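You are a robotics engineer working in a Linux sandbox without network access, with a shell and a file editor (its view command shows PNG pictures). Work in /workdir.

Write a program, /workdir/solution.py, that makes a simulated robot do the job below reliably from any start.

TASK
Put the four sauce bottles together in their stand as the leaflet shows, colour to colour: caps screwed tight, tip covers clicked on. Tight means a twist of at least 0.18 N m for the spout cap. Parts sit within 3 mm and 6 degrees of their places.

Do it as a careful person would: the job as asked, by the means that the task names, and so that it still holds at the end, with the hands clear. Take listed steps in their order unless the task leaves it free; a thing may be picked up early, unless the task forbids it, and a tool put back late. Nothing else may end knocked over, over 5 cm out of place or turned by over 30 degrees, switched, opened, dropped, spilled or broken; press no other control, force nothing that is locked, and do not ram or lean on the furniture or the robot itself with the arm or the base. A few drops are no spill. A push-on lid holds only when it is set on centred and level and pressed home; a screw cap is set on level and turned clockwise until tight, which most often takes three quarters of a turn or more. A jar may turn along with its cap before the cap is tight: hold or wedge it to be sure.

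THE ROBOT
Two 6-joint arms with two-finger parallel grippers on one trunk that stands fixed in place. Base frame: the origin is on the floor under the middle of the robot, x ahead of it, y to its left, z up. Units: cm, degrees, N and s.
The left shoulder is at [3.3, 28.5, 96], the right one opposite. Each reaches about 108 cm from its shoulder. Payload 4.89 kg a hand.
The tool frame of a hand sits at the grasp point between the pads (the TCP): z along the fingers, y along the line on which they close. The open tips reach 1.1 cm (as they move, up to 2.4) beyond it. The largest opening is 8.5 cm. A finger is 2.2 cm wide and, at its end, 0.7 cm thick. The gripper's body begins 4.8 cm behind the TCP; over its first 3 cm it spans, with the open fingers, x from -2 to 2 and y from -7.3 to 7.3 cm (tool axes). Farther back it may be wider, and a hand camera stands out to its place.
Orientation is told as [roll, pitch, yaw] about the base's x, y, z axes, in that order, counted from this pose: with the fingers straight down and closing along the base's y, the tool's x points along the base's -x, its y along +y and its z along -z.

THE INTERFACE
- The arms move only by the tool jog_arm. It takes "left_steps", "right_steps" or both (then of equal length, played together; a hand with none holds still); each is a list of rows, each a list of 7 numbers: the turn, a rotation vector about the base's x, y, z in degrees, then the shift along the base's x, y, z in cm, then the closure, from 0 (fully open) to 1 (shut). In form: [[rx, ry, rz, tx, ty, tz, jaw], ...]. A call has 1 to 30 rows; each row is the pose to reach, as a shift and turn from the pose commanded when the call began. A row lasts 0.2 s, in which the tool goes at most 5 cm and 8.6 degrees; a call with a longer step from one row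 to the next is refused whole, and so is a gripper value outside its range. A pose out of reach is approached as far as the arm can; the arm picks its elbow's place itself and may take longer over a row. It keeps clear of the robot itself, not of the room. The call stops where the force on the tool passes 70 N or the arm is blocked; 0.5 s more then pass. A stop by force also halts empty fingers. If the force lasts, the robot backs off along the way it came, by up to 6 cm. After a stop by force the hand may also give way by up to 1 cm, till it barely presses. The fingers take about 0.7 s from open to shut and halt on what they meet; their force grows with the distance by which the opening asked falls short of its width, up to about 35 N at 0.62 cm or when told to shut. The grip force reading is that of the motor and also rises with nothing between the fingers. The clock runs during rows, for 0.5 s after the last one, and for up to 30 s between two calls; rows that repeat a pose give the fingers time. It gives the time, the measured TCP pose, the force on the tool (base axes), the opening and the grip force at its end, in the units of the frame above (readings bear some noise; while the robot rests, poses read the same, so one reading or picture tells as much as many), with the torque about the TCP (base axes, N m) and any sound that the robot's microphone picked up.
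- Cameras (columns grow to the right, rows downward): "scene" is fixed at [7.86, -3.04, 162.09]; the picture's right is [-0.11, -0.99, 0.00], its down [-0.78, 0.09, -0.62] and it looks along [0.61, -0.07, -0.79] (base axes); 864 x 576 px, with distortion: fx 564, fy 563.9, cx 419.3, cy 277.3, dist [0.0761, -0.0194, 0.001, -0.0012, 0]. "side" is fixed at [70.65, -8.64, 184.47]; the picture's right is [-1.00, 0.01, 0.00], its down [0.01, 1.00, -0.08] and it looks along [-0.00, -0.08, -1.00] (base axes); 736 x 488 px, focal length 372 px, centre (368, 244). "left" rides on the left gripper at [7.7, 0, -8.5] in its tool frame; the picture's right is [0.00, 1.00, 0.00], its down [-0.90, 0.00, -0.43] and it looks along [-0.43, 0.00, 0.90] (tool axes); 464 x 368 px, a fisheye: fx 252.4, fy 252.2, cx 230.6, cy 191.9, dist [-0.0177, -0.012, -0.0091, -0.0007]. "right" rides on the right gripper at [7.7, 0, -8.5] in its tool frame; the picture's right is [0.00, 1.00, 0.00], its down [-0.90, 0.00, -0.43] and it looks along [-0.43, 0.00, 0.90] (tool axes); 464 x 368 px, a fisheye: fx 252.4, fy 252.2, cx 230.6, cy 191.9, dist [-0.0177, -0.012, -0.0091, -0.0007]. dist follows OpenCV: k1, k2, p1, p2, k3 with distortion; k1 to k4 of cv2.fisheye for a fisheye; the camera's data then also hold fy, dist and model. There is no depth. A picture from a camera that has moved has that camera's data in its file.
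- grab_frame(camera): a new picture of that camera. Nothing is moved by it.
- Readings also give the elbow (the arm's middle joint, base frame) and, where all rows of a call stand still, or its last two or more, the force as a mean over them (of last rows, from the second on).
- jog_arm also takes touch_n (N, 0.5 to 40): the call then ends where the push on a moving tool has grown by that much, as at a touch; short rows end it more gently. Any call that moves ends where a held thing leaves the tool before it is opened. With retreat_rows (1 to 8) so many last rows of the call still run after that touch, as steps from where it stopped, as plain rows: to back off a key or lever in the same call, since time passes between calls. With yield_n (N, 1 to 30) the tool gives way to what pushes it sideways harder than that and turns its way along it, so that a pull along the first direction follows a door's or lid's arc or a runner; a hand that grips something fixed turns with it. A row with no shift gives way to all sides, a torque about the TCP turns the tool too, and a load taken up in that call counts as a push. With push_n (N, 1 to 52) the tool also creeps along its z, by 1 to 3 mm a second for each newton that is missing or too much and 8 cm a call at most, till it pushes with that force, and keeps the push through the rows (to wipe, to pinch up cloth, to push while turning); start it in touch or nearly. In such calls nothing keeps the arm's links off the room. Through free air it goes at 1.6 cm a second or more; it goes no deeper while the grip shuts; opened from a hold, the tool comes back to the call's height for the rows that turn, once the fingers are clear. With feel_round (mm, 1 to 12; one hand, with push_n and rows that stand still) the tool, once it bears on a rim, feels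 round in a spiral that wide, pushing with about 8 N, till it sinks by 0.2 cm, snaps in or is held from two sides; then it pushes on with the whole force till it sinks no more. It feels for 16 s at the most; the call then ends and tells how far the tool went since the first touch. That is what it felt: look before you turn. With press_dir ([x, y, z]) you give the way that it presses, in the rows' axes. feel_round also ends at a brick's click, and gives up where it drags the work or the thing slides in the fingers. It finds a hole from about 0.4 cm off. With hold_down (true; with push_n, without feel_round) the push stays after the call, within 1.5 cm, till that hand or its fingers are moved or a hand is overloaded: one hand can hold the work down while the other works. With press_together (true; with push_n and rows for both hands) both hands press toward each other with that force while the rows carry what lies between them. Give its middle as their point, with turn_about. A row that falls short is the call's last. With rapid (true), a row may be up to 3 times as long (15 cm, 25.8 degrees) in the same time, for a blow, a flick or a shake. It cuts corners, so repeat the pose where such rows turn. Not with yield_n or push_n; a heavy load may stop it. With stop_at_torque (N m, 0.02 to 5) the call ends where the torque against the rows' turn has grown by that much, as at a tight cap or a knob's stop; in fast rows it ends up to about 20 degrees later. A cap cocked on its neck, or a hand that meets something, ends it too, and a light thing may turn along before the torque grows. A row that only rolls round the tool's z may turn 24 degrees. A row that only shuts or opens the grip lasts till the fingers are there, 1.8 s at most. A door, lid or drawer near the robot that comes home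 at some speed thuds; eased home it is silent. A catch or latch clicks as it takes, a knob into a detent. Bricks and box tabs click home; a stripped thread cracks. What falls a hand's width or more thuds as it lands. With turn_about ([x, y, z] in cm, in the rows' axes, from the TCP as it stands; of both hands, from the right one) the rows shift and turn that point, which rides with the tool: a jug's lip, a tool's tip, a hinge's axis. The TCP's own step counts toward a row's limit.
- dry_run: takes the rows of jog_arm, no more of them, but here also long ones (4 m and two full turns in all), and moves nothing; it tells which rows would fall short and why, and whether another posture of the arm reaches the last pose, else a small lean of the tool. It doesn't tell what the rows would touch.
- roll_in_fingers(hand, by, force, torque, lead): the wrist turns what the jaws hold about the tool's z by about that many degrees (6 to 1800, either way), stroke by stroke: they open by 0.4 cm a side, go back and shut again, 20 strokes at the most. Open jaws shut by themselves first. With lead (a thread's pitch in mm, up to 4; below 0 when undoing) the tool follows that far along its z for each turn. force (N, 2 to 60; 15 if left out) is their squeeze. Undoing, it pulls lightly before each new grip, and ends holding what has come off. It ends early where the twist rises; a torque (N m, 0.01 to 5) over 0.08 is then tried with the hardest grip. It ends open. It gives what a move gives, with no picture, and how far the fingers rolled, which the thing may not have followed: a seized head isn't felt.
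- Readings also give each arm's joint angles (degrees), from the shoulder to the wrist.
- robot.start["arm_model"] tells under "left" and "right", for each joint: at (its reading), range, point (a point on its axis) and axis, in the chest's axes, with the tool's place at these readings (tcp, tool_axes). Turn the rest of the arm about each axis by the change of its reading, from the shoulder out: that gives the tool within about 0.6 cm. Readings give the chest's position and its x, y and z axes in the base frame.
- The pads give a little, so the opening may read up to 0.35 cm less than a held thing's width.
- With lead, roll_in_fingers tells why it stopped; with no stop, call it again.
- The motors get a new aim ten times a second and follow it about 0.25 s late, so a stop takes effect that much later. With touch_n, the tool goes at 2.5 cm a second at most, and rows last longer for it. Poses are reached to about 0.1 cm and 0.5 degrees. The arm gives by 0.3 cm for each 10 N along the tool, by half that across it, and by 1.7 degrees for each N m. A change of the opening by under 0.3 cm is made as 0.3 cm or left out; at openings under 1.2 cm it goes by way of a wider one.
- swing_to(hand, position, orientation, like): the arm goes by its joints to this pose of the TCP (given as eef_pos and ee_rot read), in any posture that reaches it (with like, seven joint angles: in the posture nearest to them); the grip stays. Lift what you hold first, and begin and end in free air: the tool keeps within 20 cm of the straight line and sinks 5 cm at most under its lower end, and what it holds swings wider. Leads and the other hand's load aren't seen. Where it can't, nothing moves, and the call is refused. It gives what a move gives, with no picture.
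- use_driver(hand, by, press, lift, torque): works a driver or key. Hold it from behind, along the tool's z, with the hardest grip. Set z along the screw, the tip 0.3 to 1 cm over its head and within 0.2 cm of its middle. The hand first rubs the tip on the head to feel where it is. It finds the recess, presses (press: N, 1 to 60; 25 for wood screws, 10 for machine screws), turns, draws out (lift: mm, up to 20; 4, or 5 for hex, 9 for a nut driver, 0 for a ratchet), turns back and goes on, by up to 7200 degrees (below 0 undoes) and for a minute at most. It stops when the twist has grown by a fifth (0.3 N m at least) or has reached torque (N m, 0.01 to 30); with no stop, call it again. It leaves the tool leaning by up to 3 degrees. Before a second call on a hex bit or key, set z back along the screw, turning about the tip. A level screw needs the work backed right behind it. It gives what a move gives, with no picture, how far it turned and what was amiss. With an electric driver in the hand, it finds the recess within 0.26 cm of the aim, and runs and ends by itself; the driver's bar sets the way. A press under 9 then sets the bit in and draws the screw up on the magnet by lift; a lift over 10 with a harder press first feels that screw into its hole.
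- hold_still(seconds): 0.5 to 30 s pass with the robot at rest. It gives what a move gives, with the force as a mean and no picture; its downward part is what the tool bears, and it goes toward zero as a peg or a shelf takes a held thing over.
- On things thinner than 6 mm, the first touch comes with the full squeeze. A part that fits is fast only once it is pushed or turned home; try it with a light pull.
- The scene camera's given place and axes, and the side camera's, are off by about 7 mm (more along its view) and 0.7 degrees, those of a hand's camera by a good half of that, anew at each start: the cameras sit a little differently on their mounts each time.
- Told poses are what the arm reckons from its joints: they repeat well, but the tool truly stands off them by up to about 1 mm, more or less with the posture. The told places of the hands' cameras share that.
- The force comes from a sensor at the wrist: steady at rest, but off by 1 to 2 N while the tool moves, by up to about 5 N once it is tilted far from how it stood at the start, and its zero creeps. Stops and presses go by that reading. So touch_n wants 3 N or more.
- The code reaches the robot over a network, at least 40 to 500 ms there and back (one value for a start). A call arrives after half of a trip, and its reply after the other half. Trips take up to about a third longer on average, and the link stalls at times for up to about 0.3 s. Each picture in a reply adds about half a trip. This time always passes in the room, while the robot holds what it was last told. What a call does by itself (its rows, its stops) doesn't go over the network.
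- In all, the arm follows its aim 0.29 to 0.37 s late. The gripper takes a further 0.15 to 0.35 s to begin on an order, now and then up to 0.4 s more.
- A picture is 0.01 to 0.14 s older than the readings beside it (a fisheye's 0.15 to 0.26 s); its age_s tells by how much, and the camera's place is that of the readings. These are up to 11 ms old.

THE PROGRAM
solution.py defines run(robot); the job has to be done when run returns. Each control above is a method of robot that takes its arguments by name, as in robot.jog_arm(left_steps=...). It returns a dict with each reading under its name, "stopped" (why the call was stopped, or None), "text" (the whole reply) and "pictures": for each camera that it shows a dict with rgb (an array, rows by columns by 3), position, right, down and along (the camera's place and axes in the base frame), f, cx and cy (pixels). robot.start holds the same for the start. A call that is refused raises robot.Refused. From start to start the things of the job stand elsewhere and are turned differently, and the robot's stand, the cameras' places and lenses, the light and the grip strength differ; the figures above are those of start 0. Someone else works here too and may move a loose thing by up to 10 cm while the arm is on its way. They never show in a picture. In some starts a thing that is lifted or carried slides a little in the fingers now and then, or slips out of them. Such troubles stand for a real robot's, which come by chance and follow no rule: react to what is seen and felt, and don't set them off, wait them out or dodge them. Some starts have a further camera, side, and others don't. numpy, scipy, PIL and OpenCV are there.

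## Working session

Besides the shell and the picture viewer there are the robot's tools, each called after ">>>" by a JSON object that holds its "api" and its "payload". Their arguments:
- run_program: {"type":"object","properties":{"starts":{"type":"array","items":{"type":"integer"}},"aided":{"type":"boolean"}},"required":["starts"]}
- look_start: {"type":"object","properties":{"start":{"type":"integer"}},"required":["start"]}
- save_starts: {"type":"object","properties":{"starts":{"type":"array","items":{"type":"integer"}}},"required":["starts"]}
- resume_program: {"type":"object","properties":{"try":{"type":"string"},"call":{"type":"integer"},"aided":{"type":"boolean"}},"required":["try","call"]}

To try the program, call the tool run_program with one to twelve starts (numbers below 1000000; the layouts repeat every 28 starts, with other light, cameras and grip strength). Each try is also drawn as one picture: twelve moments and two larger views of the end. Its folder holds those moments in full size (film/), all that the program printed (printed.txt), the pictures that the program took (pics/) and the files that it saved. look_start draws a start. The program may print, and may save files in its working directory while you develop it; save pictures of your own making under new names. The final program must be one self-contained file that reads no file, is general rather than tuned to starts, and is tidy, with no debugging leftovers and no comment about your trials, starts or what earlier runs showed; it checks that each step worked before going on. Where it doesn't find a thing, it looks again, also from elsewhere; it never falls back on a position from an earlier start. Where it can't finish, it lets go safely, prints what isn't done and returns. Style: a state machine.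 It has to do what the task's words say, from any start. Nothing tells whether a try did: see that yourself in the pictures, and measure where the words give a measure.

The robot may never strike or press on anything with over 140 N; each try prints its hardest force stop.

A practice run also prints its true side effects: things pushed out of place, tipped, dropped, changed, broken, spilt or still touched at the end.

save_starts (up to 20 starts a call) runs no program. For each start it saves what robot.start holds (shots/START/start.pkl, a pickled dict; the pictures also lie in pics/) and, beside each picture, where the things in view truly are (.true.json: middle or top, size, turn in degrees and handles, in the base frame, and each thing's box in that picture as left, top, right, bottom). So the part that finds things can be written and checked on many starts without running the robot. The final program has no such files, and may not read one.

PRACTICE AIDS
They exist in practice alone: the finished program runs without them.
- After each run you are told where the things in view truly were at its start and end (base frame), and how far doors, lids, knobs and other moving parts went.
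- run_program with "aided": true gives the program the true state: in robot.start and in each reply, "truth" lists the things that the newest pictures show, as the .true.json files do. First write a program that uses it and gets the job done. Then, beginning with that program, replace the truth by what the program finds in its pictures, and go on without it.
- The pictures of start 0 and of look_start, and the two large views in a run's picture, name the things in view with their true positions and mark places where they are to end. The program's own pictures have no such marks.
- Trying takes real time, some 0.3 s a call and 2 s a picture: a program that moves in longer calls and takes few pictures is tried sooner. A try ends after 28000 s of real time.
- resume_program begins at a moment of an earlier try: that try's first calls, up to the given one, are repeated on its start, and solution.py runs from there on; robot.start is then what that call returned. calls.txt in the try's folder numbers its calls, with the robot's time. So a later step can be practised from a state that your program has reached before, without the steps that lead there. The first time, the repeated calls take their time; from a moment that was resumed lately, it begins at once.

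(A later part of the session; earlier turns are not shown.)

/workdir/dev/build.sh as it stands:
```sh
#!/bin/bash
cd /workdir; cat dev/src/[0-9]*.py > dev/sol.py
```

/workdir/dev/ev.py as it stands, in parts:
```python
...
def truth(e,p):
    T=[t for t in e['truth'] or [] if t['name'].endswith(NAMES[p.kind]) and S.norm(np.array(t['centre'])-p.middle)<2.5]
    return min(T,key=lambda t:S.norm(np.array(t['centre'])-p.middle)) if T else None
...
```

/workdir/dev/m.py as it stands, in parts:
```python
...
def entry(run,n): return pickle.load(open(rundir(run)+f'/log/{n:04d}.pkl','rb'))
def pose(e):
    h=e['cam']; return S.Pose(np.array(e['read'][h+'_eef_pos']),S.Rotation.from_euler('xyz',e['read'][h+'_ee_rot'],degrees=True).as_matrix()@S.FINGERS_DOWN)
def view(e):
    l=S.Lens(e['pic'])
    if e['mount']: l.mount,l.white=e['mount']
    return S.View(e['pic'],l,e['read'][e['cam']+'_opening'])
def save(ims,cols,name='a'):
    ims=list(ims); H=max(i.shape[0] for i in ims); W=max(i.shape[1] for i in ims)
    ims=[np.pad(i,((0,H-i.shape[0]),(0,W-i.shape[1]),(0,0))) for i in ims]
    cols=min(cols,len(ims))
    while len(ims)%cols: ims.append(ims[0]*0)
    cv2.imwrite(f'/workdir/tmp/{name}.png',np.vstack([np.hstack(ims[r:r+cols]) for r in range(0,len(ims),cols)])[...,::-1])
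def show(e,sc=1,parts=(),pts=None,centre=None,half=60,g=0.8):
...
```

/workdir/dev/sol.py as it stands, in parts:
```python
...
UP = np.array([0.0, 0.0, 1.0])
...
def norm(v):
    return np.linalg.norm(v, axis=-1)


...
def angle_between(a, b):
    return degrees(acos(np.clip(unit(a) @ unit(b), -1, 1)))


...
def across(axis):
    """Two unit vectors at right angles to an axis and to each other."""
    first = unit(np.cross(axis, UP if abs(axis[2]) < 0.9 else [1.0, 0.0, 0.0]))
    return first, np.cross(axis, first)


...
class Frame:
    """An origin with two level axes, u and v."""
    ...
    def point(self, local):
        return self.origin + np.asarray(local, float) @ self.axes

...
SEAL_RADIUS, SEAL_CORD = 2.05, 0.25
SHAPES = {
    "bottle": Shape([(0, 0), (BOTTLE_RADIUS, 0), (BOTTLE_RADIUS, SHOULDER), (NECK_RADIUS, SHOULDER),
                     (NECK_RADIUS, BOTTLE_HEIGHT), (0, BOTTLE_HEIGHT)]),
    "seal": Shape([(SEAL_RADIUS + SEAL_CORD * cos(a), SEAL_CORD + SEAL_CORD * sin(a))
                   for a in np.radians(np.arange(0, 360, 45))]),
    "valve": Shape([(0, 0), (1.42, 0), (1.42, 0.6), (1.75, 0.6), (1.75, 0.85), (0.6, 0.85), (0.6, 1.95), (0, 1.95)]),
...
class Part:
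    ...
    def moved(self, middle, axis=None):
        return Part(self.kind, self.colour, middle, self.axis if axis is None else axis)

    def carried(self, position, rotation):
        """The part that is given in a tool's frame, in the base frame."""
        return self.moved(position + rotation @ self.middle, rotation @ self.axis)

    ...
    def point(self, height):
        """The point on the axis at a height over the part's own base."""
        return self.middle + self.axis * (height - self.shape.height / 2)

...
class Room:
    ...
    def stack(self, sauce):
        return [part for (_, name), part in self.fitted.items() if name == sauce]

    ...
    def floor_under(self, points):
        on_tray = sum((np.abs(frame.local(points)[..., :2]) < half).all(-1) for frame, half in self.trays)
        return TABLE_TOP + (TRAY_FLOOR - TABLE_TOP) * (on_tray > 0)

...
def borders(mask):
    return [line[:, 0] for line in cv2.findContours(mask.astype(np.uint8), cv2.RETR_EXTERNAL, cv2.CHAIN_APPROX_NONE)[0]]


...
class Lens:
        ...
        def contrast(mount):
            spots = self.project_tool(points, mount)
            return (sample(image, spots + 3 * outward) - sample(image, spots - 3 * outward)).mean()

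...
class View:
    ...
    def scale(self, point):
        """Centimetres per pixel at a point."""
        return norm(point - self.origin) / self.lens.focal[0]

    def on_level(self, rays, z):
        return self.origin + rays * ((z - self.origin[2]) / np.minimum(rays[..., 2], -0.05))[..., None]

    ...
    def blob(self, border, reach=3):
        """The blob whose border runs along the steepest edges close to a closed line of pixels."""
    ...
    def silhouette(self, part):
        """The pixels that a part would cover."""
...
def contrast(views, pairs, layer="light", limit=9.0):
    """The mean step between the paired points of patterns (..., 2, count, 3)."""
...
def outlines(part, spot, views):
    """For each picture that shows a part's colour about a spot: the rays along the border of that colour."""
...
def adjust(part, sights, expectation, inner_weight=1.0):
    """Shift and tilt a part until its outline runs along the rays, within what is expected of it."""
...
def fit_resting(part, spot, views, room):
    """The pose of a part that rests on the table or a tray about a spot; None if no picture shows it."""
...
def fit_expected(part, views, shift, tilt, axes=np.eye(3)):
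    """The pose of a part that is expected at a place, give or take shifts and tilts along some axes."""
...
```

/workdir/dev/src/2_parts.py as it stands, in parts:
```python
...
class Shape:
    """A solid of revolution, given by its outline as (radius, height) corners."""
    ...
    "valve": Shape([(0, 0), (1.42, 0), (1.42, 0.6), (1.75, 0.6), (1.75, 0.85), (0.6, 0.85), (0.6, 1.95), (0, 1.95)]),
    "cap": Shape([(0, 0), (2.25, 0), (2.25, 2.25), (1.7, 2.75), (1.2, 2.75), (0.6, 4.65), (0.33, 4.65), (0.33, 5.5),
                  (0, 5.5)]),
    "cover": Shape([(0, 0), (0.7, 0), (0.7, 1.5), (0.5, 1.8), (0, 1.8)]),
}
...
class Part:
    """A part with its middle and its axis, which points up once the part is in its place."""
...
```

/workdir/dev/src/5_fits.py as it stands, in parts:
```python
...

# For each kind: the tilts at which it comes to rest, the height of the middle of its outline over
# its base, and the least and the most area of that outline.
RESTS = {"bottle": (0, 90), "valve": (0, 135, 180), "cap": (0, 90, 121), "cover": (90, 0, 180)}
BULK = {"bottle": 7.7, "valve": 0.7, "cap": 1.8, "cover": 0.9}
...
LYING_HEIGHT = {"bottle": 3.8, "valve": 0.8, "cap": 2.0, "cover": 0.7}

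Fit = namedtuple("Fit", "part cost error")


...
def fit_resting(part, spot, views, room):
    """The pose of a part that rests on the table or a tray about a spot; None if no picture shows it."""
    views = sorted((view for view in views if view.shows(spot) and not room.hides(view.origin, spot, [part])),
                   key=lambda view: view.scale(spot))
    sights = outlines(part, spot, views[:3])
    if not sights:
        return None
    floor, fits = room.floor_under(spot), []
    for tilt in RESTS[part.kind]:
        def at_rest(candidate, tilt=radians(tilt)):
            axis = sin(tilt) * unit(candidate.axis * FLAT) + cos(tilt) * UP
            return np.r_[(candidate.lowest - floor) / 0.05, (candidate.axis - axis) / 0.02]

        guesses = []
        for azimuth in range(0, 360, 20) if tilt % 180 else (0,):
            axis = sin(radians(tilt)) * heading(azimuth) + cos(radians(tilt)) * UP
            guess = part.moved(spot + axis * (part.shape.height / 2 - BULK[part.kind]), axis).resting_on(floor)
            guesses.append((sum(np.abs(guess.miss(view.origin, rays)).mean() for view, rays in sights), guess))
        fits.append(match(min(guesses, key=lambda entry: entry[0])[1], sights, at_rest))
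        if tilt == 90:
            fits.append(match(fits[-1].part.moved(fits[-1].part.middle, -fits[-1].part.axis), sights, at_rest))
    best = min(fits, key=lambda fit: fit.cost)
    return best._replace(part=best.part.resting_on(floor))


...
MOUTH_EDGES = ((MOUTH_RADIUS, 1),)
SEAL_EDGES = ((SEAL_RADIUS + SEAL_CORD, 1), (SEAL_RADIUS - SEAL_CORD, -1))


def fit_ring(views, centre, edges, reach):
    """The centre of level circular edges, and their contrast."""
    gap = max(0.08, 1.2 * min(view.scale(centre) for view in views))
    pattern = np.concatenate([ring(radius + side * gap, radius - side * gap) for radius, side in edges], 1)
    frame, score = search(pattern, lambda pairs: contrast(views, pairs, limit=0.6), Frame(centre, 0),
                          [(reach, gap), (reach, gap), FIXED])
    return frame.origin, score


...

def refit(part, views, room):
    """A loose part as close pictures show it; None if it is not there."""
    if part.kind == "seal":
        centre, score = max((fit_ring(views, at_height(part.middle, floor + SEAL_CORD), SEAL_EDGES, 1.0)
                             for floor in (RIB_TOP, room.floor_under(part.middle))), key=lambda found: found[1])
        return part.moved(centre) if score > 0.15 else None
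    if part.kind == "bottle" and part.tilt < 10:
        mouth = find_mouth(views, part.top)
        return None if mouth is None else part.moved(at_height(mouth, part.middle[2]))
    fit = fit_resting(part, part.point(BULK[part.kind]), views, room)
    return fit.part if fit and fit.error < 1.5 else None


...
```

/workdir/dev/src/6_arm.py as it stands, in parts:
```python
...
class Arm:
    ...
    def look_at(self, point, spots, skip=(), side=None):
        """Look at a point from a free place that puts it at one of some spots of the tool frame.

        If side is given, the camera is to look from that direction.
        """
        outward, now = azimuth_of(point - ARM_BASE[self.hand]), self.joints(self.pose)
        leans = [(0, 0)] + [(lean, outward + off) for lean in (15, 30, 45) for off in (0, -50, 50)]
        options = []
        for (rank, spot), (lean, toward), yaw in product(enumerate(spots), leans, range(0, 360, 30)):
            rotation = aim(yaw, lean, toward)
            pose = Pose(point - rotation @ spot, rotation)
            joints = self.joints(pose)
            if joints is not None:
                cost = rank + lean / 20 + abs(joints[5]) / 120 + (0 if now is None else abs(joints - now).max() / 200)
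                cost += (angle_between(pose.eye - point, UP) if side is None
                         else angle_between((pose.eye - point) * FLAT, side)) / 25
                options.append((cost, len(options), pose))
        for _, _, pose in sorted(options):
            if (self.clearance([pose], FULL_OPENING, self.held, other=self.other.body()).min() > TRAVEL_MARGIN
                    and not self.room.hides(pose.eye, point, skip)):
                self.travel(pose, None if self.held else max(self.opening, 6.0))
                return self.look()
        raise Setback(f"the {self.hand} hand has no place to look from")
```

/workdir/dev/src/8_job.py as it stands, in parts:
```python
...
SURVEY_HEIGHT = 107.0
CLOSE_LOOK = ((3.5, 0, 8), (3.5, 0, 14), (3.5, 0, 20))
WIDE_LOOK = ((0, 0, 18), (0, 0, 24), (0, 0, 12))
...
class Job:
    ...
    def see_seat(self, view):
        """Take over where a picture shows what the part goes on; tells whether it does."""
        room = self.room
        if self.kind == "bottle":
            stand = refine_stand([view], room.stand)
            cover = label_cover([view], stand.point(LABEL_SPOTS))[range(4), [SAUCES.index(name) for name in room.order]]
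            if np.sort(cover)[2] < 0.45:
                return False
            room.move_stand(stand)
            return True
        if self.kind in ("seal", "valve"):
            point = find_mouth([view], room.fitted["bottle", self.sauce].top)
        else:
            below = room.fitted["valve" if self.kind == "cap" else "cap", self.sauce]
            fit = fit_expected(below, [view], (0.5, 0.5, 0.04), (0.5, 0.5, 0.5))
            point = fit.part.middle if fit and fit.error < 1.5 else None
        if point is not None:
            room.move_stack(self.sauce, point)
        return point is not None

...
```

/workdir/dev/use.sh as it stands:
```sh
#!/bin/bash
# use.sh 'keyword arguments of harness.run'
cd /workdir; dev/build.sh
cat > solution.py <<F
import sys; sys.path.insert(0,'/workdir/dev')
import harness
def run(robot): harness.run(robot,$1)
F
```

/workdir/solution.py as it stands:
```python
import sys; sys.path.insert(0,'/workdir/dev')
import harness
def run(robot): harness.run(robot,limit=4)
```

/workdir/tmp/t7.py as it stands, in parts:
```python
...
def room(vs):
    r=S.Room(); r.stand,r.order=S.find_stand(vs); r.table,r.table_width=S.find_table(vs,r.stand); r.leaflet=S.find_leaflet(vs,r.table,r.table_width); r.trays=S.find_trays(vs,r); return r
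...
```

View /workdir/tmp/b.png

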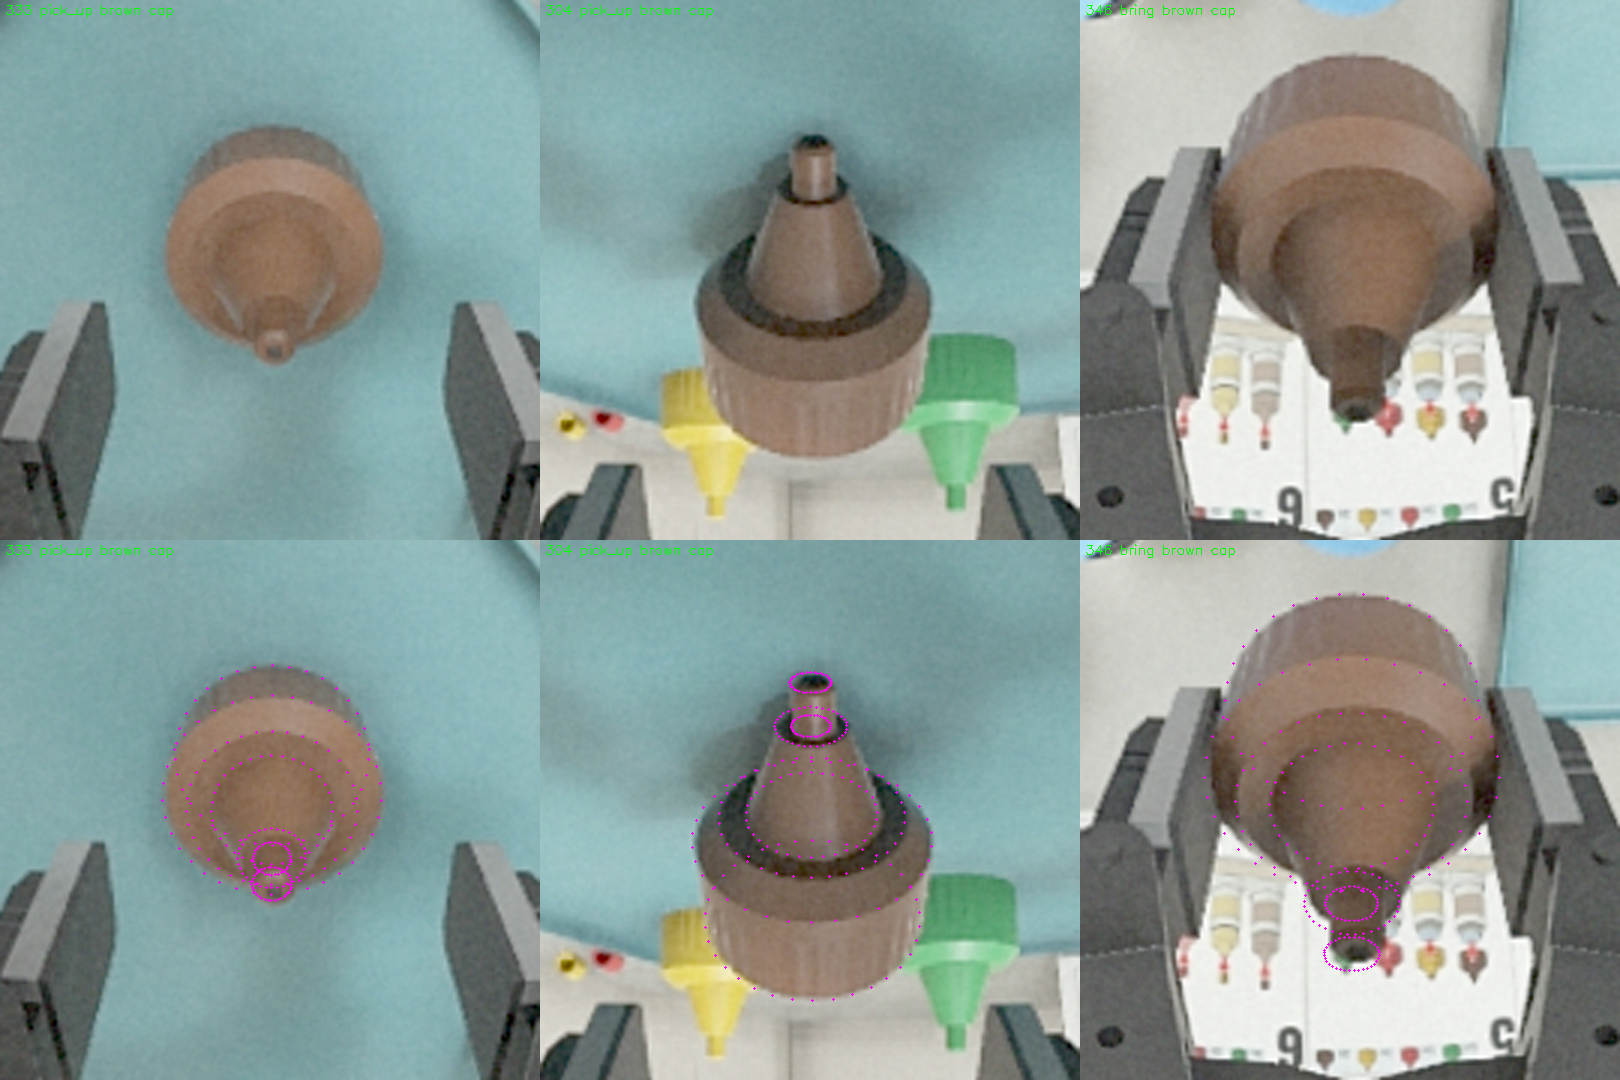

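```bash
cd /workdir/dev; cat > ../tmp/shape.py <<'E'
import sys; sys.path.insert(0,'/workdir/dev')
from m import *
from ev import truth
data=[]
for n in (270,273,288,294,302,304,331,333,339,341,346,354,356,380):
    e=entry('029',n); v=view(e); r=e['room']; p=e['part']
    if e['held']:
        P=pose(e); l=e['held'].carried(*P); f=S.fit_expected(l,[v],(0.12,0.04,0.12),(2,.7,2),P.rotation)
    else:
        r.loose=[q for q in r.loose if S.norm(q.middle-p.middle)>0.01]
        f=S.fit_resting(p,p.point(S.BULK[p.kind]),[v],r)
    t=truth(e,f.part)
    rays=np.vstack([v.blob(b,4).border for b in S.borders(v.silhouette(f.part))])
    data.append((v,rays[::len(rays)//120+1],f.part,np.array(t['centre']),t['tilt']))
def outline(q):
    R,h1,r2,h2,r3,r4,h4,r5,H=q
    return [(0,0),(R,0),(R,h1),(r2,h2),(r3,h2),(r4,h4),(r5,h4),(r5,H),(0,H)]
def exact(out,part,v,rays):
    # 2D distance to polygon
    P=np.array(out[1:-1]); P=np.vstack([P,P[::-1]*[-1,1]])
    along=(rays@(part.middle-v.origin))[:,None]
    base=part.middle-part.axis*2.75
    for count,half in ((31,3.6),(13,0.25),(9,0.04)):
        along=along+np.linspace(-half,half,count)
        pts=v.origin+along[...,None]*rays[:,None]-base
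        h=pts@part.axis; r=np.sqrt(np.maximum((pts**2).sum(-1)-h*h,0)); X=np.stack([r,h],-1)[...,None,:]
        A=P; B=np.roll(P,-1,0); t=np.clip(((X-A)*(B-A)).sum(-1)/((B-A)**2).sum(-1),0,1)
        d=S.norm(X-A-t[...,None]*(B-A)).min(-1)
        c=((A[:,1]>X[...,1])!=(B[:,1]>X[...,1]))&(X[...,0]<(B[:,0]-A[:,0])*(X[...,1]-A[:,1])/(B[:,1]-A[:,1]+1e-12)+A[:,0])
        d=np.where(c.sum(-1)%2,-d,d)
        along=np.take_along_axis(along,d.argmin(1)[:,None],1)
    return d.min(1)/v.scale(part.middle)
q0=np.array([2.25,2.25,1.7,2.75,1.2,0.6,4.65,0.33,5.5])
def res(x):
    q=x[:9]; out=outline(q); E=[(q-q0)/0.3,[(q[8]-5.5)/0.02]]
    for k,(v,rays,p,c,tilt) in enumerate(data):
        d=x[9+5*k:14+5*k]; a,b=S.across(p.axis); pp=p.moved(c+d[:3],p.axis+d[3]*a+d[4]*b)
        E+=[exact(out,pp,v,rays)*0.5,d[:3]/0.06,[(pp.tilt-tilt)/0.7]]
    return np.concatenate(E)
from scipy.sparse import lil_matrix
x0=np.r_[q0,np.zeros(5*len(data))]; m=len(res(x0)); sp=lil_matrix((m,len(x0))); sp[:,:9]=1; o=10
for k,d in enumerate(data):
    L=len(d[1])+4; sp[o:o+L,9+5*k:14+5*k]=1; o+=L
r=S.least_squares(lambda y:res(y-1),x0+1,jac_sparsity=sp,diff_step=2e-3,loss='soft_l1',f_scale=0.4,max_nfev=25)
x=r.x-1; print(x[:9]); print(x[9:].reshape(-1,5)); print(np.abs(res(x)).mean()*2)
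E
time python ../tmp/shape.py
```

```text
[2.21 2.18 1.58 2.73 1.22 0.57 4.6  0.33 5.42]
[[ 0.02 -0.1  -0.12 -0.01  0.02]
 [ 0.01 -0.05 -0.13 -0.05  0.01]
 [-0.01  0.02 -0.02 -0.01 -0.01]
 [-0.04  0.02 -0.04 -0.01  0.  ]
 [-0.03  0.02 -0.04 -0.01  0.  ]
 [ 0.    0.03 -0.   -0.01 -0.01]
 [ 0.07  0.01  0.03 -0.    0.  ]
 [ 0.02  0.04  0.04 -0.    0.01]
 [ 0.05  0.03  0.02 -0.    0.01]
 [ 0.02  0.02  0.02  0.    0.  ]
 [-0.04  0.03 -0.04 -0.    0.  ]
 [ 0.02  0.07  0.03 -0.    0.  ]
 [-0.01  0.07  0.01  0.    0.  ]
 [ 0.03  0.03 -0.01 -0.    0.  ]]
0.39827578059732643
real	0m14.318s
user	0m14.491s
sys	0m0.052s
```

```bash
cd /workdir/dev; python - <<'E'
import re
s=open('src/2_parts.py').read()
old=s[s.index('    "cap": Shape('):s.index('    "cover": Shape(')]
new='''    "cap": Shape([(0, 0), (2.21, 0), (2.21, 2.2), (1.6, 2.74), (1.22, 2.74), (0.57, 4.6), (0.33, 4.6), (0.33, 5.4),
                  (0, 5.5)]),
'''
open('src/2_parts.py','w').write(s.replace(old,new))
E
./build.sh; cat > ../tmp/z3.py <<'E'
import sys; sys.path.insert(0,'/workdir/dev')
from m import *
from ev import truth
ims=[]
for n in (346,363,380,395):
    e=entry('029',n); v=view(e); r=e['room']; p=r.fitted['valve',e['sauce']]
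    p=S.Part(p.kind,p.colour,p.middle,p.axis)
    t=truth(e,p); print(n,p.middle,t['centre'])
    sights=S.outlines(p,p.point(0.7),[v])
    ex=lambda c: np.r_[(c.middle-p.middle)/(.5,.5,.04),(c.axis-p.axis)/0.01]
    f=S.adjust(p,sights,ex,0.4); print('  rough',f.part.middle-t['centre'],f.error)
    im=show(e,8,[p.moved(t['centre'])],centre=p.middle,half=45,pts=v.origin+10*sights[0][1]); ims.append(im)
save(ims,2,'b')
E
python ../tmp/z3.py
```

```text
346 [58.95  1.1  86.33] [59.0, 1.1, 86.3]
  rough [0.01 0.01 0.05] 1.4267048740315351
363 [58.83  0.97 86.33] [59.0, 1.1, 86.3]
  rough [-0.18 -0.14  0.05] 1.6142579540648072
380 [58.77  0.95 86.33] [59.0, 1.1, 86.3]
  rough [ 0.01 -0.    0.05] 1.3894313753026295
395 [58.93  1.02 86.33] [59.0, 1.1, 86.3]
  rough [0.01 0.03 0.05] 1.3040655088222883
```

View /workdir/tmp/b.png

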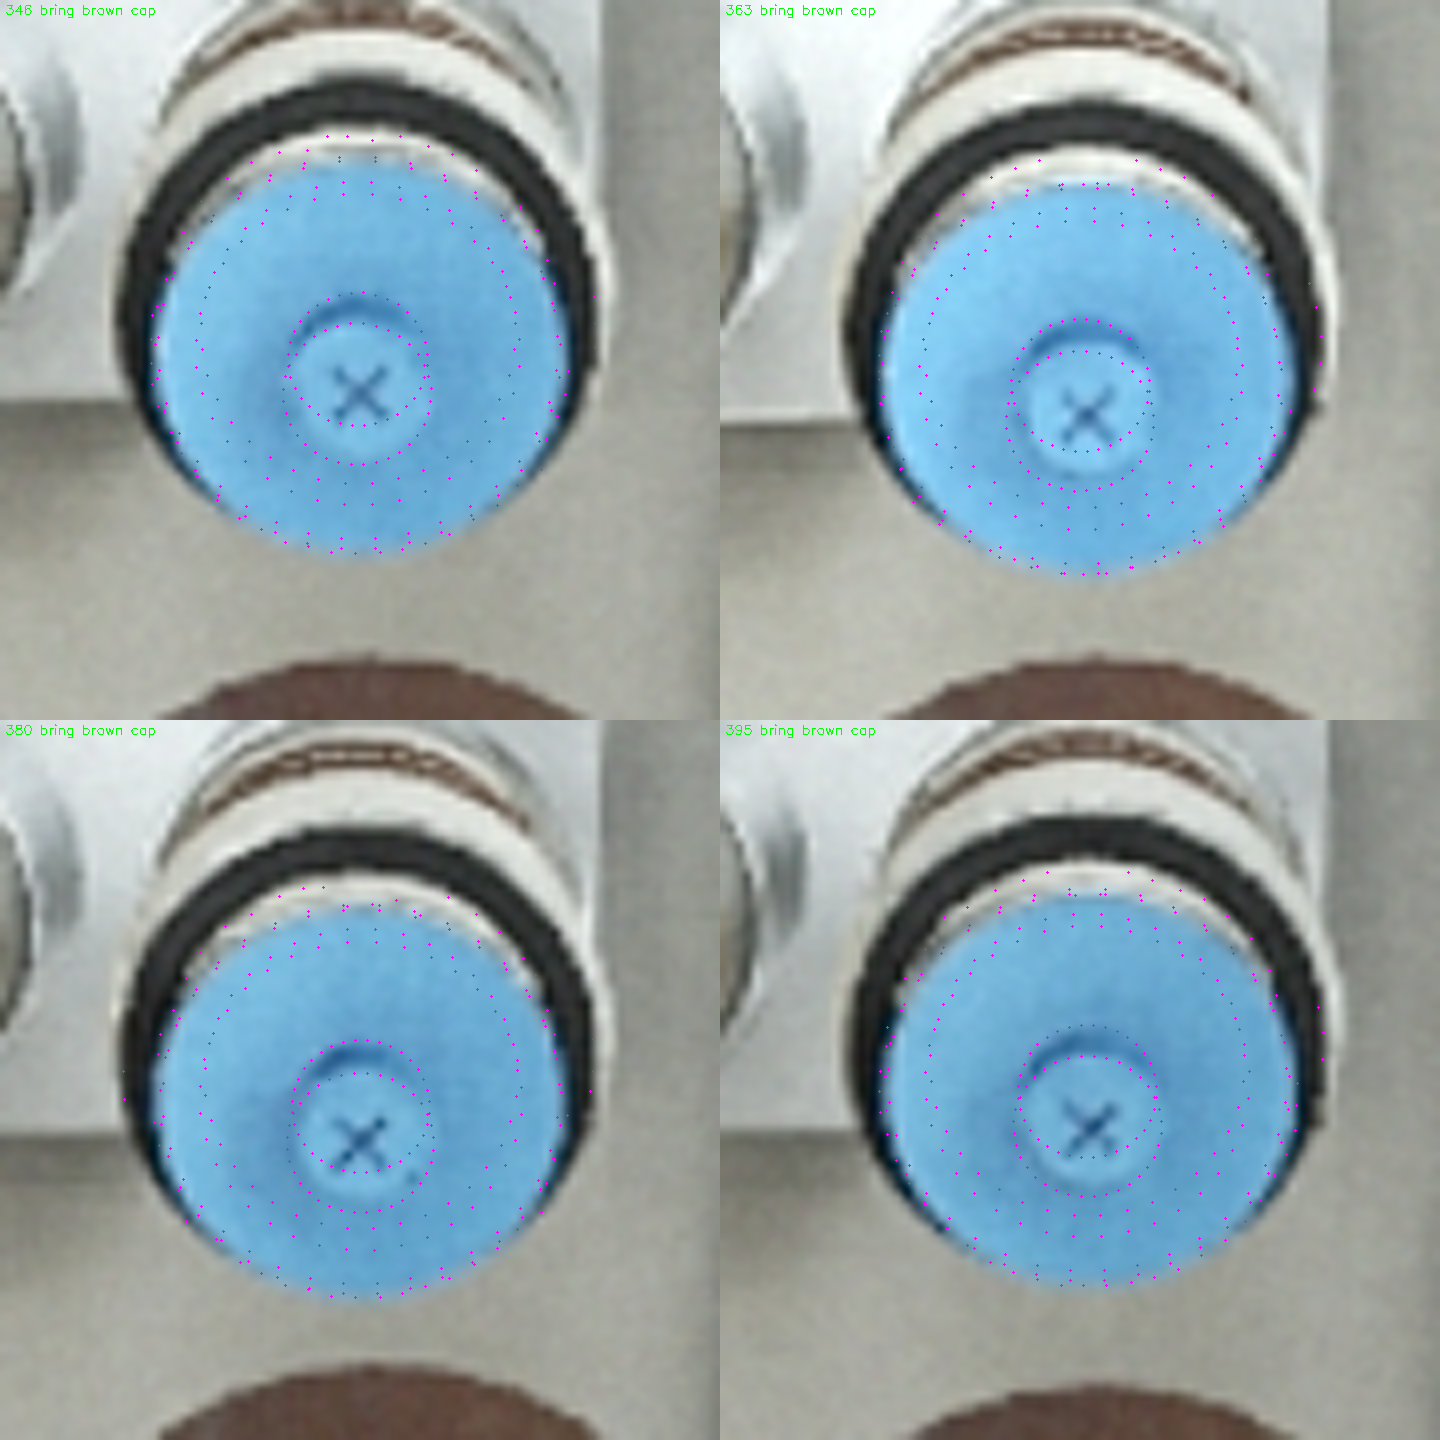

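```bash
cd /workdir/dev; python - <<'E'
def sub(f,a,b,c=1):
    s=open('src/'+f).read(); assert s.count(a)>=1,(f,a); open('src/'+f,'w').write(s.replace(a,b))
sub('5_fits.py','''# For each kind: the tilts at which it comes to rest, the height of the middle of its outline over
# its base, and the least and the most area of that outline.
RESTS = {"bottle": (0, 90), "valve": (0, 135, 180), "cap": (0, 90, 121), "cover": (90, 0, 180)}''',
'''# For each kind: the tilts at which it comes to rest (with a cost for the rare ones), the height of the
# middle of its outline over its base, and the least and the most area of that outline.
RESTS = {"bottle": {0: 0, 90: 0}, "valve": {0: 0, 135: 0, 180: 2}, "cap": {0: 0, 90: 0, 121: 0},
         "cover": {90: 0, 0: 0, 180: 0.5}}''')
sub('5_fits.py','''    floor, fits = room.floor_under(spot), []
    for tilt in RESTS[part.kind]:''','''    floor, fits = room.floor_under(spot), []
    centres = (spot, sights[0][0].on_level(sights[0][1].mean(0), floor + LYING_HEIGHT[part.kind]))
    for tilt, rarity in RESTS[part.kind].items():''')
sub('5_fits.py','''            return np.r_[(candidate.lowest - floor) / 0.05, (candidate.axis - axis) / 0.02]
''','''            return np.r_[(candidate.lowest - floor) / 0.05, (candidate.axis - axis) / 0.02, sqrt(2 * rarity)]
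''')
sub('5_fits.py','''        def at_rest(candidate, tilt=radians(tilt)):''','''        def at_rest(candidate, tilt=radians(tilt), rarity=rarity):''')
sub('5_fits.py','''        for azimuth in range(0, 360, 20) if tilt % 180 else (0,):''','''        for centre, azimuth in product(centres, range(0, 360, 20) if tilt % 180 else (0,)):''')
sub('5_fits.py','''guess = part.moved(spot + axis''','''guess = part.moved(centre + axis''')
sub('5_fits.py','''SEAL_EDGES = ((SEAL_RADIUS + SEAL_CORD, 1), (SEAL_RADIUS - SEAL_CORD, -1))


def fit_ring(views, centre, edges, reach):''','''SEAL_EDGES = ((SEAL_RADIUS + SEAL_CORD, 1), (SEAL_RADIUS - SEAL_CORD, -1))
FLANGE_EDGES, FLANGE_HEIGHT = ((SHAPES["valve"].radius, -1),), 0.75


def fit_ring(views, centre, edges, reach, layer="light"):''')
sub('5_fits.py','contrast(views, pairs, limit=0.6), Frame(centre, 0)','contrast(views, pairs, layer, limit=0.6), Frame(centre, 0)')
sub('5_fits.py','''def refit(part''','''def find_flange(views, valve):
    """The middle of a fitted valve's flange; None if it is not about where it is expected."""
    centre, score = fit_ring(views, valve.point(FLANGE_HEIGHT), FLANGE_EDGES, 1.0, "chroma")
    return centre if score > 0.15 else None


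def refit(part''')
sub('5_fits.py','fit and fit.error < 1.5','fit and fit.error < LOOSEST_FIT')
sub('5_fits.py','''Fit = namedtuple("Fit", "part cost error")''','''Fit = namedtuple("Fit", "part cost error")
LOOSEST_FIT = 1.8  # the mean distance in pixels between a part's outline and its edges in the picture''')
sub('8_job.py','''        else:
            below = room.fitted["valve" if self.kind == "cap" else "cap", self.sauce]
            fit = fit_expected(below, [view], (0.5, 0.5, 0.04), (0.5, 0.5, 0.5))
            point = fit.part.middle if fit and fit.error < 1.5 else None''','''        elif self.kind == "cap":
            point = find_flange([view], room.fitted["valve", self.sauce])
        else:
            fit = fit_expected(room.fitted["cap", self.sauce], [view], (0.5, 0.5, 0.04), (0.5, 0.5, 0.5))
            point = fit.part.middle if fit and fit.error < LOOSEST_FIT else None''')
sub('8_job.py','fit and fit.error < 1.5','fit and fit.error < LOOSEST_FIT')
sub('8_job.py','CLOSE_LOOK = ((3.5, 0, 8), (3.5, 0, 14), (3.5, 0, 20))','CLOSE_LOOK = ((1, 0, 8), (-0.5, 0, 14), (-2, 0, 20))')
sub('6_arm.py','''                cost += (angle_between(pose.eye - point, UP) if side is None''','''                cost += (abs(angle_between(pose.eye - point, UP) - 22) if side is None''')
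E
./build.sh; python - <<'E'
import sys; sys.path.insert(0,'/workdir/dev')
from m import *
from ev import truth
for n in (346,363,380,395):
    e=entry('029',n); v=view(e); p=e['room'].fitted['valve',e['sauce']]; t=truth(e,p)
    c,s=S.fit_ring([v],p.point(.75),S.FLANGE_EDGES,1.0,'chroma'); print(c-t['centre'],s)
E
python ev.py 029 cap | cut -c1-110
```

```text
[-0.02  0.01 -0.2 ] 0.6000000238418579
[-0.08 -0.   -0.2 ] 0.6000000238418579
[-0.   0.  -0.2] 0.6000000238418579
[-0.01  0.03 -0.2 ] 0.6000000238418579
270 find_part brown cap one err 0.43 cost 8 tilt 121.2 az -48 [ 0.02 -0.1  -0.05] 121 -49.0
273 pick_up brown cap one err 0.55 cost 9 tilt 120.9 az -48 [ 0.08  0.05 -0.06] 121 -49.0
273 pick_up brown cap two err 0.61 cost 27 tilt 120.6 az -50 [ 0.04 -0.07 -0.07] 121 -49.0
286 find_part brown cap one err 0.32 cost 6 tilt 119.8 az -156 [-0.05  0.03  0.04] 120 -128.0
288 pick_up brown cap one err 1.29 cost 22 tilt 120.4 az -156 [-0.08  0.    0.03] 120 -128.0
288 pick_up brown cap two err 0.78 cost 29 tilt 120.3 az -156 [-0.04  0.03  0.03] 120 -128.0
294 find_part brown cap one err 0.30 cost 5 tilt 119.9 az -156 [-0.06  0.02  0.04] 120 -128.0
296 pick_up brown cap one err 1.17 cost 20 tilt 120.6 az -155 [-0.09 -0.01  0.03] 120 -128.0
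296 pick_up brown cap two err 0.72 cost 25 tilt 120.3 az -156 [-0.06  0.02  0.03] 120 -128.0
302 find_part brown cap one err 0.38 cost 7 tilt 119.7 az -156 [-0.04  0.01  0.05] 120 -128.0
304 pick_up brown cap one err 1.29 cost 22 tilt 120.6 az -156 [-0.05  0.02  0.03] 120 -128.0
304 pick_up brown cap two err 0.82 cost 30 tilt 120.3 az -156 [-0.05  0.02  0.03] 120 -128.0
310 find_part brown cap one err 0.34 cost 7 tilt 119.6 az -156 [-0.05  0.05  0.05] 120 -128.0
312 pick_up brown cap one err 1.37 cost 23 tilt 120.5 az -156 [-0.09  0.01  0.03] 120 -128.0
312 pick_up brown cap two err 0.80 cost 29 tilt 120.3 az -156 [-0.04  0.04  0.03] 120 -128.0
318 find_part brown cap one err 0.31 cost 6 tilt 119.8 az -156 [-0.05  0.03  0.04] 120 -128.0
320 pick_up brown cap one err 1.18 cost 20 tilt 120.4 az -156 [-0.08  0.02  0.03] 120 -128.0
320 pick_up brown cap two err 0.74 cost 27 tilt 120.3 az -156 [-0.05  0.03  0.03] 120 -128.0
331 find_part brown cap one err 0.19 cost 3 tilt 1.0 az 176 [0.04 0.02 0.09] 0 67.0
333 pick_up brown cap one err 1.04 cost 16 tilt 0.5 az 120 [0.01 0.05 0.07] 0 67.0
333 pick_up brown cap two err 0.56 cost 21 tilt 0.4 az 155 [0.05 0.03 0.07] 0 67.0
339 find_part brown cap one err 0.21 cost 3 tilt 1.0 az -178 [0.04 0.04 0.09] 0 67.0
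341 pick_up brown cap one err 0.86 cost 13 tilt 0.2 az 145 [-0.    0.02  0.06] 0 67.0
341 pick_up brown cap two err 0.49 cost 20 tilt 0.6 az 144 [0.03 0.03 0.07] 0 67.0
346 bring brown cap held err 1.26 cost 21 tilt 1.1 az 65 [-0.02  0.05  0.05] 0 111.0
      prior [-0.08 -0.01 -0.04]
346 bring brown cap seat err 1.43 cost 28 tilt 0.1 az -148 [-0.    0.02  0.05] 0 0.0
354 find_part brown cap one err 0.20 cost 3 tilt 1.0 az -178 [-0.    0.07  0.09] 0 67.0
356 pick_up brown cap one err 0.98 cost 14 tilt 0.5 az 152 [-0.05  0.08  0.07] 0 67.0
356 pick_up brown cap two err 0.54 cost 20 tilt 0.3 az 152 [-0.    0.08  0.06] 0 67.0
363 bring brown cap held err 1.29 cost 23 tilt 1.3 az 48 [-0.06 -0.01  0.01] 0 111.0
      prior [-0.13 -0.07 -0.16]
363 bring brown cap seat err 1.61 cost 34 tilt 0.1 az -128 [-0.24 -0.18  0.05] 0 0.0
371 find_part brown cap one err 0.18 cost 2 tilt 1.2 az -178 [0.   0.07 0.09] 0 67.0
373 pick_up brown cap one err 0.99 cost 16 tilt 0.2 az 171 [-0.01  0.07  0.06] 0 67.0
373 pick_up brown cap two err 0.52 cost 19 tilt 0.5 az 157 [0.01 0.07 0.07] 0 67.0
380 bring brown cap held err 1.02 cost 18 tilt 0.6 az 38 [-0.06 -0.01  0.01] 0 112.0
      prior [-0.15 -0.03 -0.16]
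380 bring brown cap seat err 1.39 cost 30 tilt 0.1 az -133 [ 0.   -0.01  0.06] 0 0.0
388 find_part brown cap one err 0.21 cost 3 tilt 1.0 az -177 [0.06 0.05 0.09] 0 67.0
390 pick_up brown cap one err 1.04 cost 15 tilt 0.1 az -110 [0.05 0.09 0.05] 0 67.0
390 pick_up brown cap two err 0.59 cost 23 tilt 0.3 az -150 [0.08 0.07 0.06] 0 67.0
395 bring brown cap held err 1.00 cost 18 tilt 1.0 az 55 [-0.06  0.07  0.06] 0 112.0
      prior [-0.06  0.01 -0.02]
395 bring brown cap seat err 1.30 cost 26 tilt 0.1 az -134 [-0.    0.04  0.05] 0 0.0
```

```bash
cd /workdir/dev; python - <<'E'
def sub(f,a,b,c=1):
    s=open('src/'+f).read(); assert s.count(a)>=1,(f,a); open('src/'+f,'w').write(s.replace(a,b))
sub('5_fits.py','reach, layer="light"):','reach, layer="light", limit=0.6):')
sub('5_fits.py','layer, limit=0.6), Frame','layer, limit), Frame')
sub('5_fits.py','1.0, "chroma")','1.0, "chroma", 2.0)')
E
cat > sub.py <<'E'
def sub(f,a,b):
    import glob
    f=glob.glob('/workdir/dev/src/%s*.py'%f)[0]
    s=open(f).read(); assert s.count(a)>=1,(f,a); open(f,'w').write(s.replace(a,b))
def between(f,a,b,new):
    import glob
    f=glob.glob('/workdir/dev/src/%s*.py'%f)[0]
    s=open(f).read(); i=s.index(a); j=s.index(b,i) if b else len(s); open(f,'w').write(s[:i]+new+s[j:])
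E
./use.sh "limit=4,resume=('029',268)"
```

```text
(no output)
```

>>> {"api": "resume_program", "payload": {"try": "029_start0", "call": 268, "aided": true}}

```text
start 0: the program did not end by itself; ended at 34251 s after 14586 calls; force stops 0; side effects: none; picture: runs/030_start0/film.png
truly, at the start (base frame, cm): bottle stand middle [66.0, -7.0, 74.4], turned -45.0 degrees; chocolate bottle middle [46.9, 17.7, 79.1], turned -45.0 degrees; neck seal middle [38.0, 16.0, 73.6], turned -45.0 degrees; drip valve middle [62.1, -25.6, 73.0], turned 165.0 degrees; caramel bottle middle [64.9, 8.7, 78.5], turned 49.0 degrees; neck seal middle [44.4, 9.6, 73.6], turned -45.0 degrees; drip valve middle [86.5, -27.5, 73.6], turned -45.0 degrees; berry bottle middle [53.5, -15.3, 78.5], turned 121.0 degrees; neck seal middle [36.6, 8.2, 73.6], turned -45.0 degrees; drip valve middle [76.3, -43.0, 73.0], turned -115.0 degrees; mint bottle middle [51.2, -5.9, 78.5], turned -128.0 degrees; neck seal middle [43.7, 1.8, 73.6], turned -45.0 degrees; drip valve middle [94.5, -45.8, 73.0], turned -3.0 degrees; spout cap middle [100.8, -42.3, 73.7], turned -49.0 degrees; tip cover middle [70.1, -36.2, 72.7], turned 132.0 degrees; spout cap middle [96.0, -26.4, 75.3], turned -45.0 degrees
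truly, at the end (base frame, cm): bottle stand middle [66.0, -7.0, 74.4], turned -45.0 degrees; chocolate bottle middle [59.0, 1.1, 79.5], turned 49.0 degrees; neck seal middle [59.0, 1.2, 84.4], turned -46.0 degrees; drip valve middle [64.1, -3.9, 86.3], turned 86.0 degrees; caramel bottle middle [64.1, -3.9, 79.5], turned -61.0 degrees; neck seal middle [69.1, -8.9, 84.4], turned -78.0 degrees; drip valve middle [58.9, 1.1, 86.3], turned 93.0 degrees; berry bottle middle [69.1, -8.9, 79.5], turned -151.0 degrees; neck seal middle [64.1, -3.9, 84.4], turned 101.0 degrees; drip valve middle [69.2, -8.9, 86.3], turned 1.0 degrees; mint bottle middle [74.1, -14.0, 79.5], turned -93.0 degrees; neck seal middle [74.1, -14.0, 84.4], turned 65.0 degrees; drip valve middle [74.1, -14.0, 86.3], turned 87.0 degrees; spout cap middle [59.0, 1.1, 87.4], turned -144.0 degrees; tip cover middle [70.1, -36.2, 72.7], turned 132.0 degrees; spout cap middle [64.1, -3.9, 87.4], turned -3.0 degrees
 14525 [ 70.16 -36.21  72.7 ] tilt 90 az 43 right fit 0 lean 45
    14531 search
    14536 [ 70.17 -36.22  72.7 ] tilt 90 az 42 right fit 0 lean 45
    14542 search
    14547 [ 70.15 -36.21  72.7 ] tilt 90 az 43 right fit 0 lean 45
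    14553 search
    14558 [ 70.15 -36.21  72.7 ] tilt 90 az 43 right fit 0 lean 45
    14564 search
    14569 [ 70.15 -36.21  72.7 ] tilt 90 az 43 right fit 0 lean 45
    14575 search
    14580 [ 70.17 -36.21  72.7 ] tilt 90 az 44 right fit 0 lean 45
    14586 search
    14591 [ 70.17 -36.2   72.7 ] tilt 90 az 43 right fit 0 lean 45
    14597 search
    14602 [ 70.19 -36.23  72.7 ] tilt 90 az 44 right fit 0 lean 45
    14608 search
    14613 [ 70.16 -36.24  72.7 ] tilt 90 az 45 right fit 0 lean 45
    14619 search
    14624 [ 70.16 -36.19  72.7 ] tilt 90 az 42 right fit 0 lean 45
    14630 search
    14635 [ 70.16 -36.24  72.7 ] tilt 90 az 44 right fit 0 lean 45
    14641 search
    14646 [ 70.13 -36.22  72.7 ] tilt 90 az 41 right fit 0 lean 45
    14652 search
    14657 [ 70.14 -36.21  72.7 ] tilt 90 az 42 right fit 0 lean 45
    14663 search
    14668 [ 70.15 -36.2   72.7 ] tilt 90 az 43 right fit 0 lean 45
    14674 search
    14679 [ 70.16 -36.22  72.7 ] tilt 90 az 45 right fit 0 lean 45
    14685 search
    14690 [ 70.16 -36.22  72.7 ] tilt 90 az 45 right fit 0 lean 45
    14696 search
    14701 [ 70.13 -36.21  72.7 ] tilt 90 az 44 right fit 0 lean 45
    14707 search
    14712 [ 70.14 -36.19  72.7 ] tilt 90 az 44 right fit 0 lean 45
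    14718 search
    14723 [ 70.15 -36.21  72.7 ] tilt 90 az 44 right fit 0 lean 45
    14729 search
    14734 [ 70.15 -36.19  72.7 ] tilt 90 az 41 right fit 0 lean 45
    14740 search
    14745 [ 70.17 -36.22  72.7 ] tilt 90 az 43 right fit 0 lean 45
    14751 search
    14756 [ 70.16 -36.22  72.7 ] tilt 90 az 44 right fit 0 lean 45
    14762 search
    14767 [ 70.16 -36.2   72.7 ] tilt 90 az 45 right fit 0 lean 45
    14773 search
    14778 [ 70.13 -36.22  72.7 ] tilt 90 az 42 right fit 0 lean 45
    14784 search
    14789 [ 70.15 -36.22  72.7 ] tilt 90 az 42 right fit 0 lean 45
    14795 search
    14800 [ 70.16 -36.21  72.7 ] tilt 90 az 43 right fit 0 lean 45
    14806 search
    14811 [ 70.16 -36.24  72.7 ] tilt 90 az 44 right fit 0 lean 45
    14817 search
    14822 [ 70.15 -36.23  72.7 ] tilt 90 az 43 right fit 0 lean 45
    14828 search
    14833 [ 70.16 -36.22  72.7 ] tilt 90 az 43 right fit 0 lean 45
    14839 search
    14844 [ 70.15 -36.2   72.7 ] tilt 90 az 42 right fit 0 lean 45
```

```bash
cd /workdir; df -h . | tail -1; du -sh runs/030*; head -40 runs/030*/printed.txt; ls runs/030*/log | head -50 | tr '\n' ' '; ls runs/030*/log | wc -l
```

```text
/dev/vda        252G  8.9G   73G  11% /
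6.6G	runs/030_start0
[268] brown cap t=477.6
    268 [100.81 -42.32  73.66] tilt 121 az -49 right move 0 lean 23
    282 [ 79.52 -29.21  74.23] tilt 120 az -150 right raise 0 lean 45
    296 [ 79.37 -27.78  75.37] tilt 0 az 156 right fit 0 lean 0
[331] yellow cap t=639.1
    331 [ 96.11 -26.49  75.38] tilt 1 az -173 right fit 0 lean 0
[367] red cap t=737.1
    367 [81.71 -1.87 74.21] tilt 90 az -13 right raise 0 lean 15
    384 [ 78.33 -28.83  75.38] tilt 1 az 119 right fit 0 lean 0
[418] green cap t=864.5
    418 [ 88.61 -20.39  75.38] tilt 1 az 144 right fit 0 lean 0
[453] brown twist t=961.4
[502] yellow twist t=1095.7
[572] red twist t=1237.3
[631] green twist t=1393.5
[685] brown cover t=1544.1
    685 [ 70.11 -36.21  72.7 ] tilt 90 az 44 right fit 0 lean 45
    693 search
    698 [ 70.15 -36.2   72.7 ] tilt 90 az 44 right fit 0 lean 45
    704 search
    709 [ 70.16 -36.23  72.7 ] tilt 90 az 43 right fit 0 lean 45
    715 search
    720 [ 70.16 -36.21  72.7 ] tilt 90 az 44 right fit 0 lean 45
    726 search
    731 [ 70.16 -36.2   72.7 ] tilt 90 az 41 right fit 0 lean 45
    737 search
    742 [ 70.16 -36.21  72.7 ] tilt 90 az 44 right fit 0 lean 45
    748 search
    753 [ 70.14 -36.21  72.7 ] tilt 90 az 44 right fit 0 lean 45
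    759 search
    764 [ 70.14 -36.21  72.7 ] tilt 90 az 44 right fit 0 lean 45
    770 search
    775 [ 70.15 -36.21  72.7 ] tilt 90 az 44 right fit 0 lean 45
    781 search
    786 [ 70.17 -36.22  72.7 ] tilt 90 az 44 right fit 0 lean 45
    792 search
    797 [ 70.15 -36.23  72.7 ] tilt 90 az 44 right fit 0 lean 45
    803 search
    808 [ 70.15 -36.21  72.7 ] tilt 90 az 42 right fit 0 lean 45
    814 search
0270.pkl 0272.pkl 0285.pkl 0287.pkl 0298.pkl 0300.pkl 0307.pkl 0331.pkl 0334.pkl 0336.pkl 0343.pkl 0367.pkl 0370.pkl 0372.pkl 0386.pkl 0388.pkl 0393.pkl 0418.pkl 0421.pkl 0423.pkl 0429.pkl 0453.pkl 0690.pkl 0693.pkl 0696.pkl 0698.pkl 0701.pkl 0704.pkl 0707.pkl 0709.pkl 0712.pkl 0715.pkl 0718.pkl 0720.pkl 0723.pkl 0726.pkl 0729.pkl 0731.pkl 0734.pkl 0737.pkl 0740.pkl 0742.pkl 0745.pkl 0748.pkl 0751.pkl 0753.pkl 0756.pkl 0759.pkl 0762.pkl 0764.pkl 5182
```

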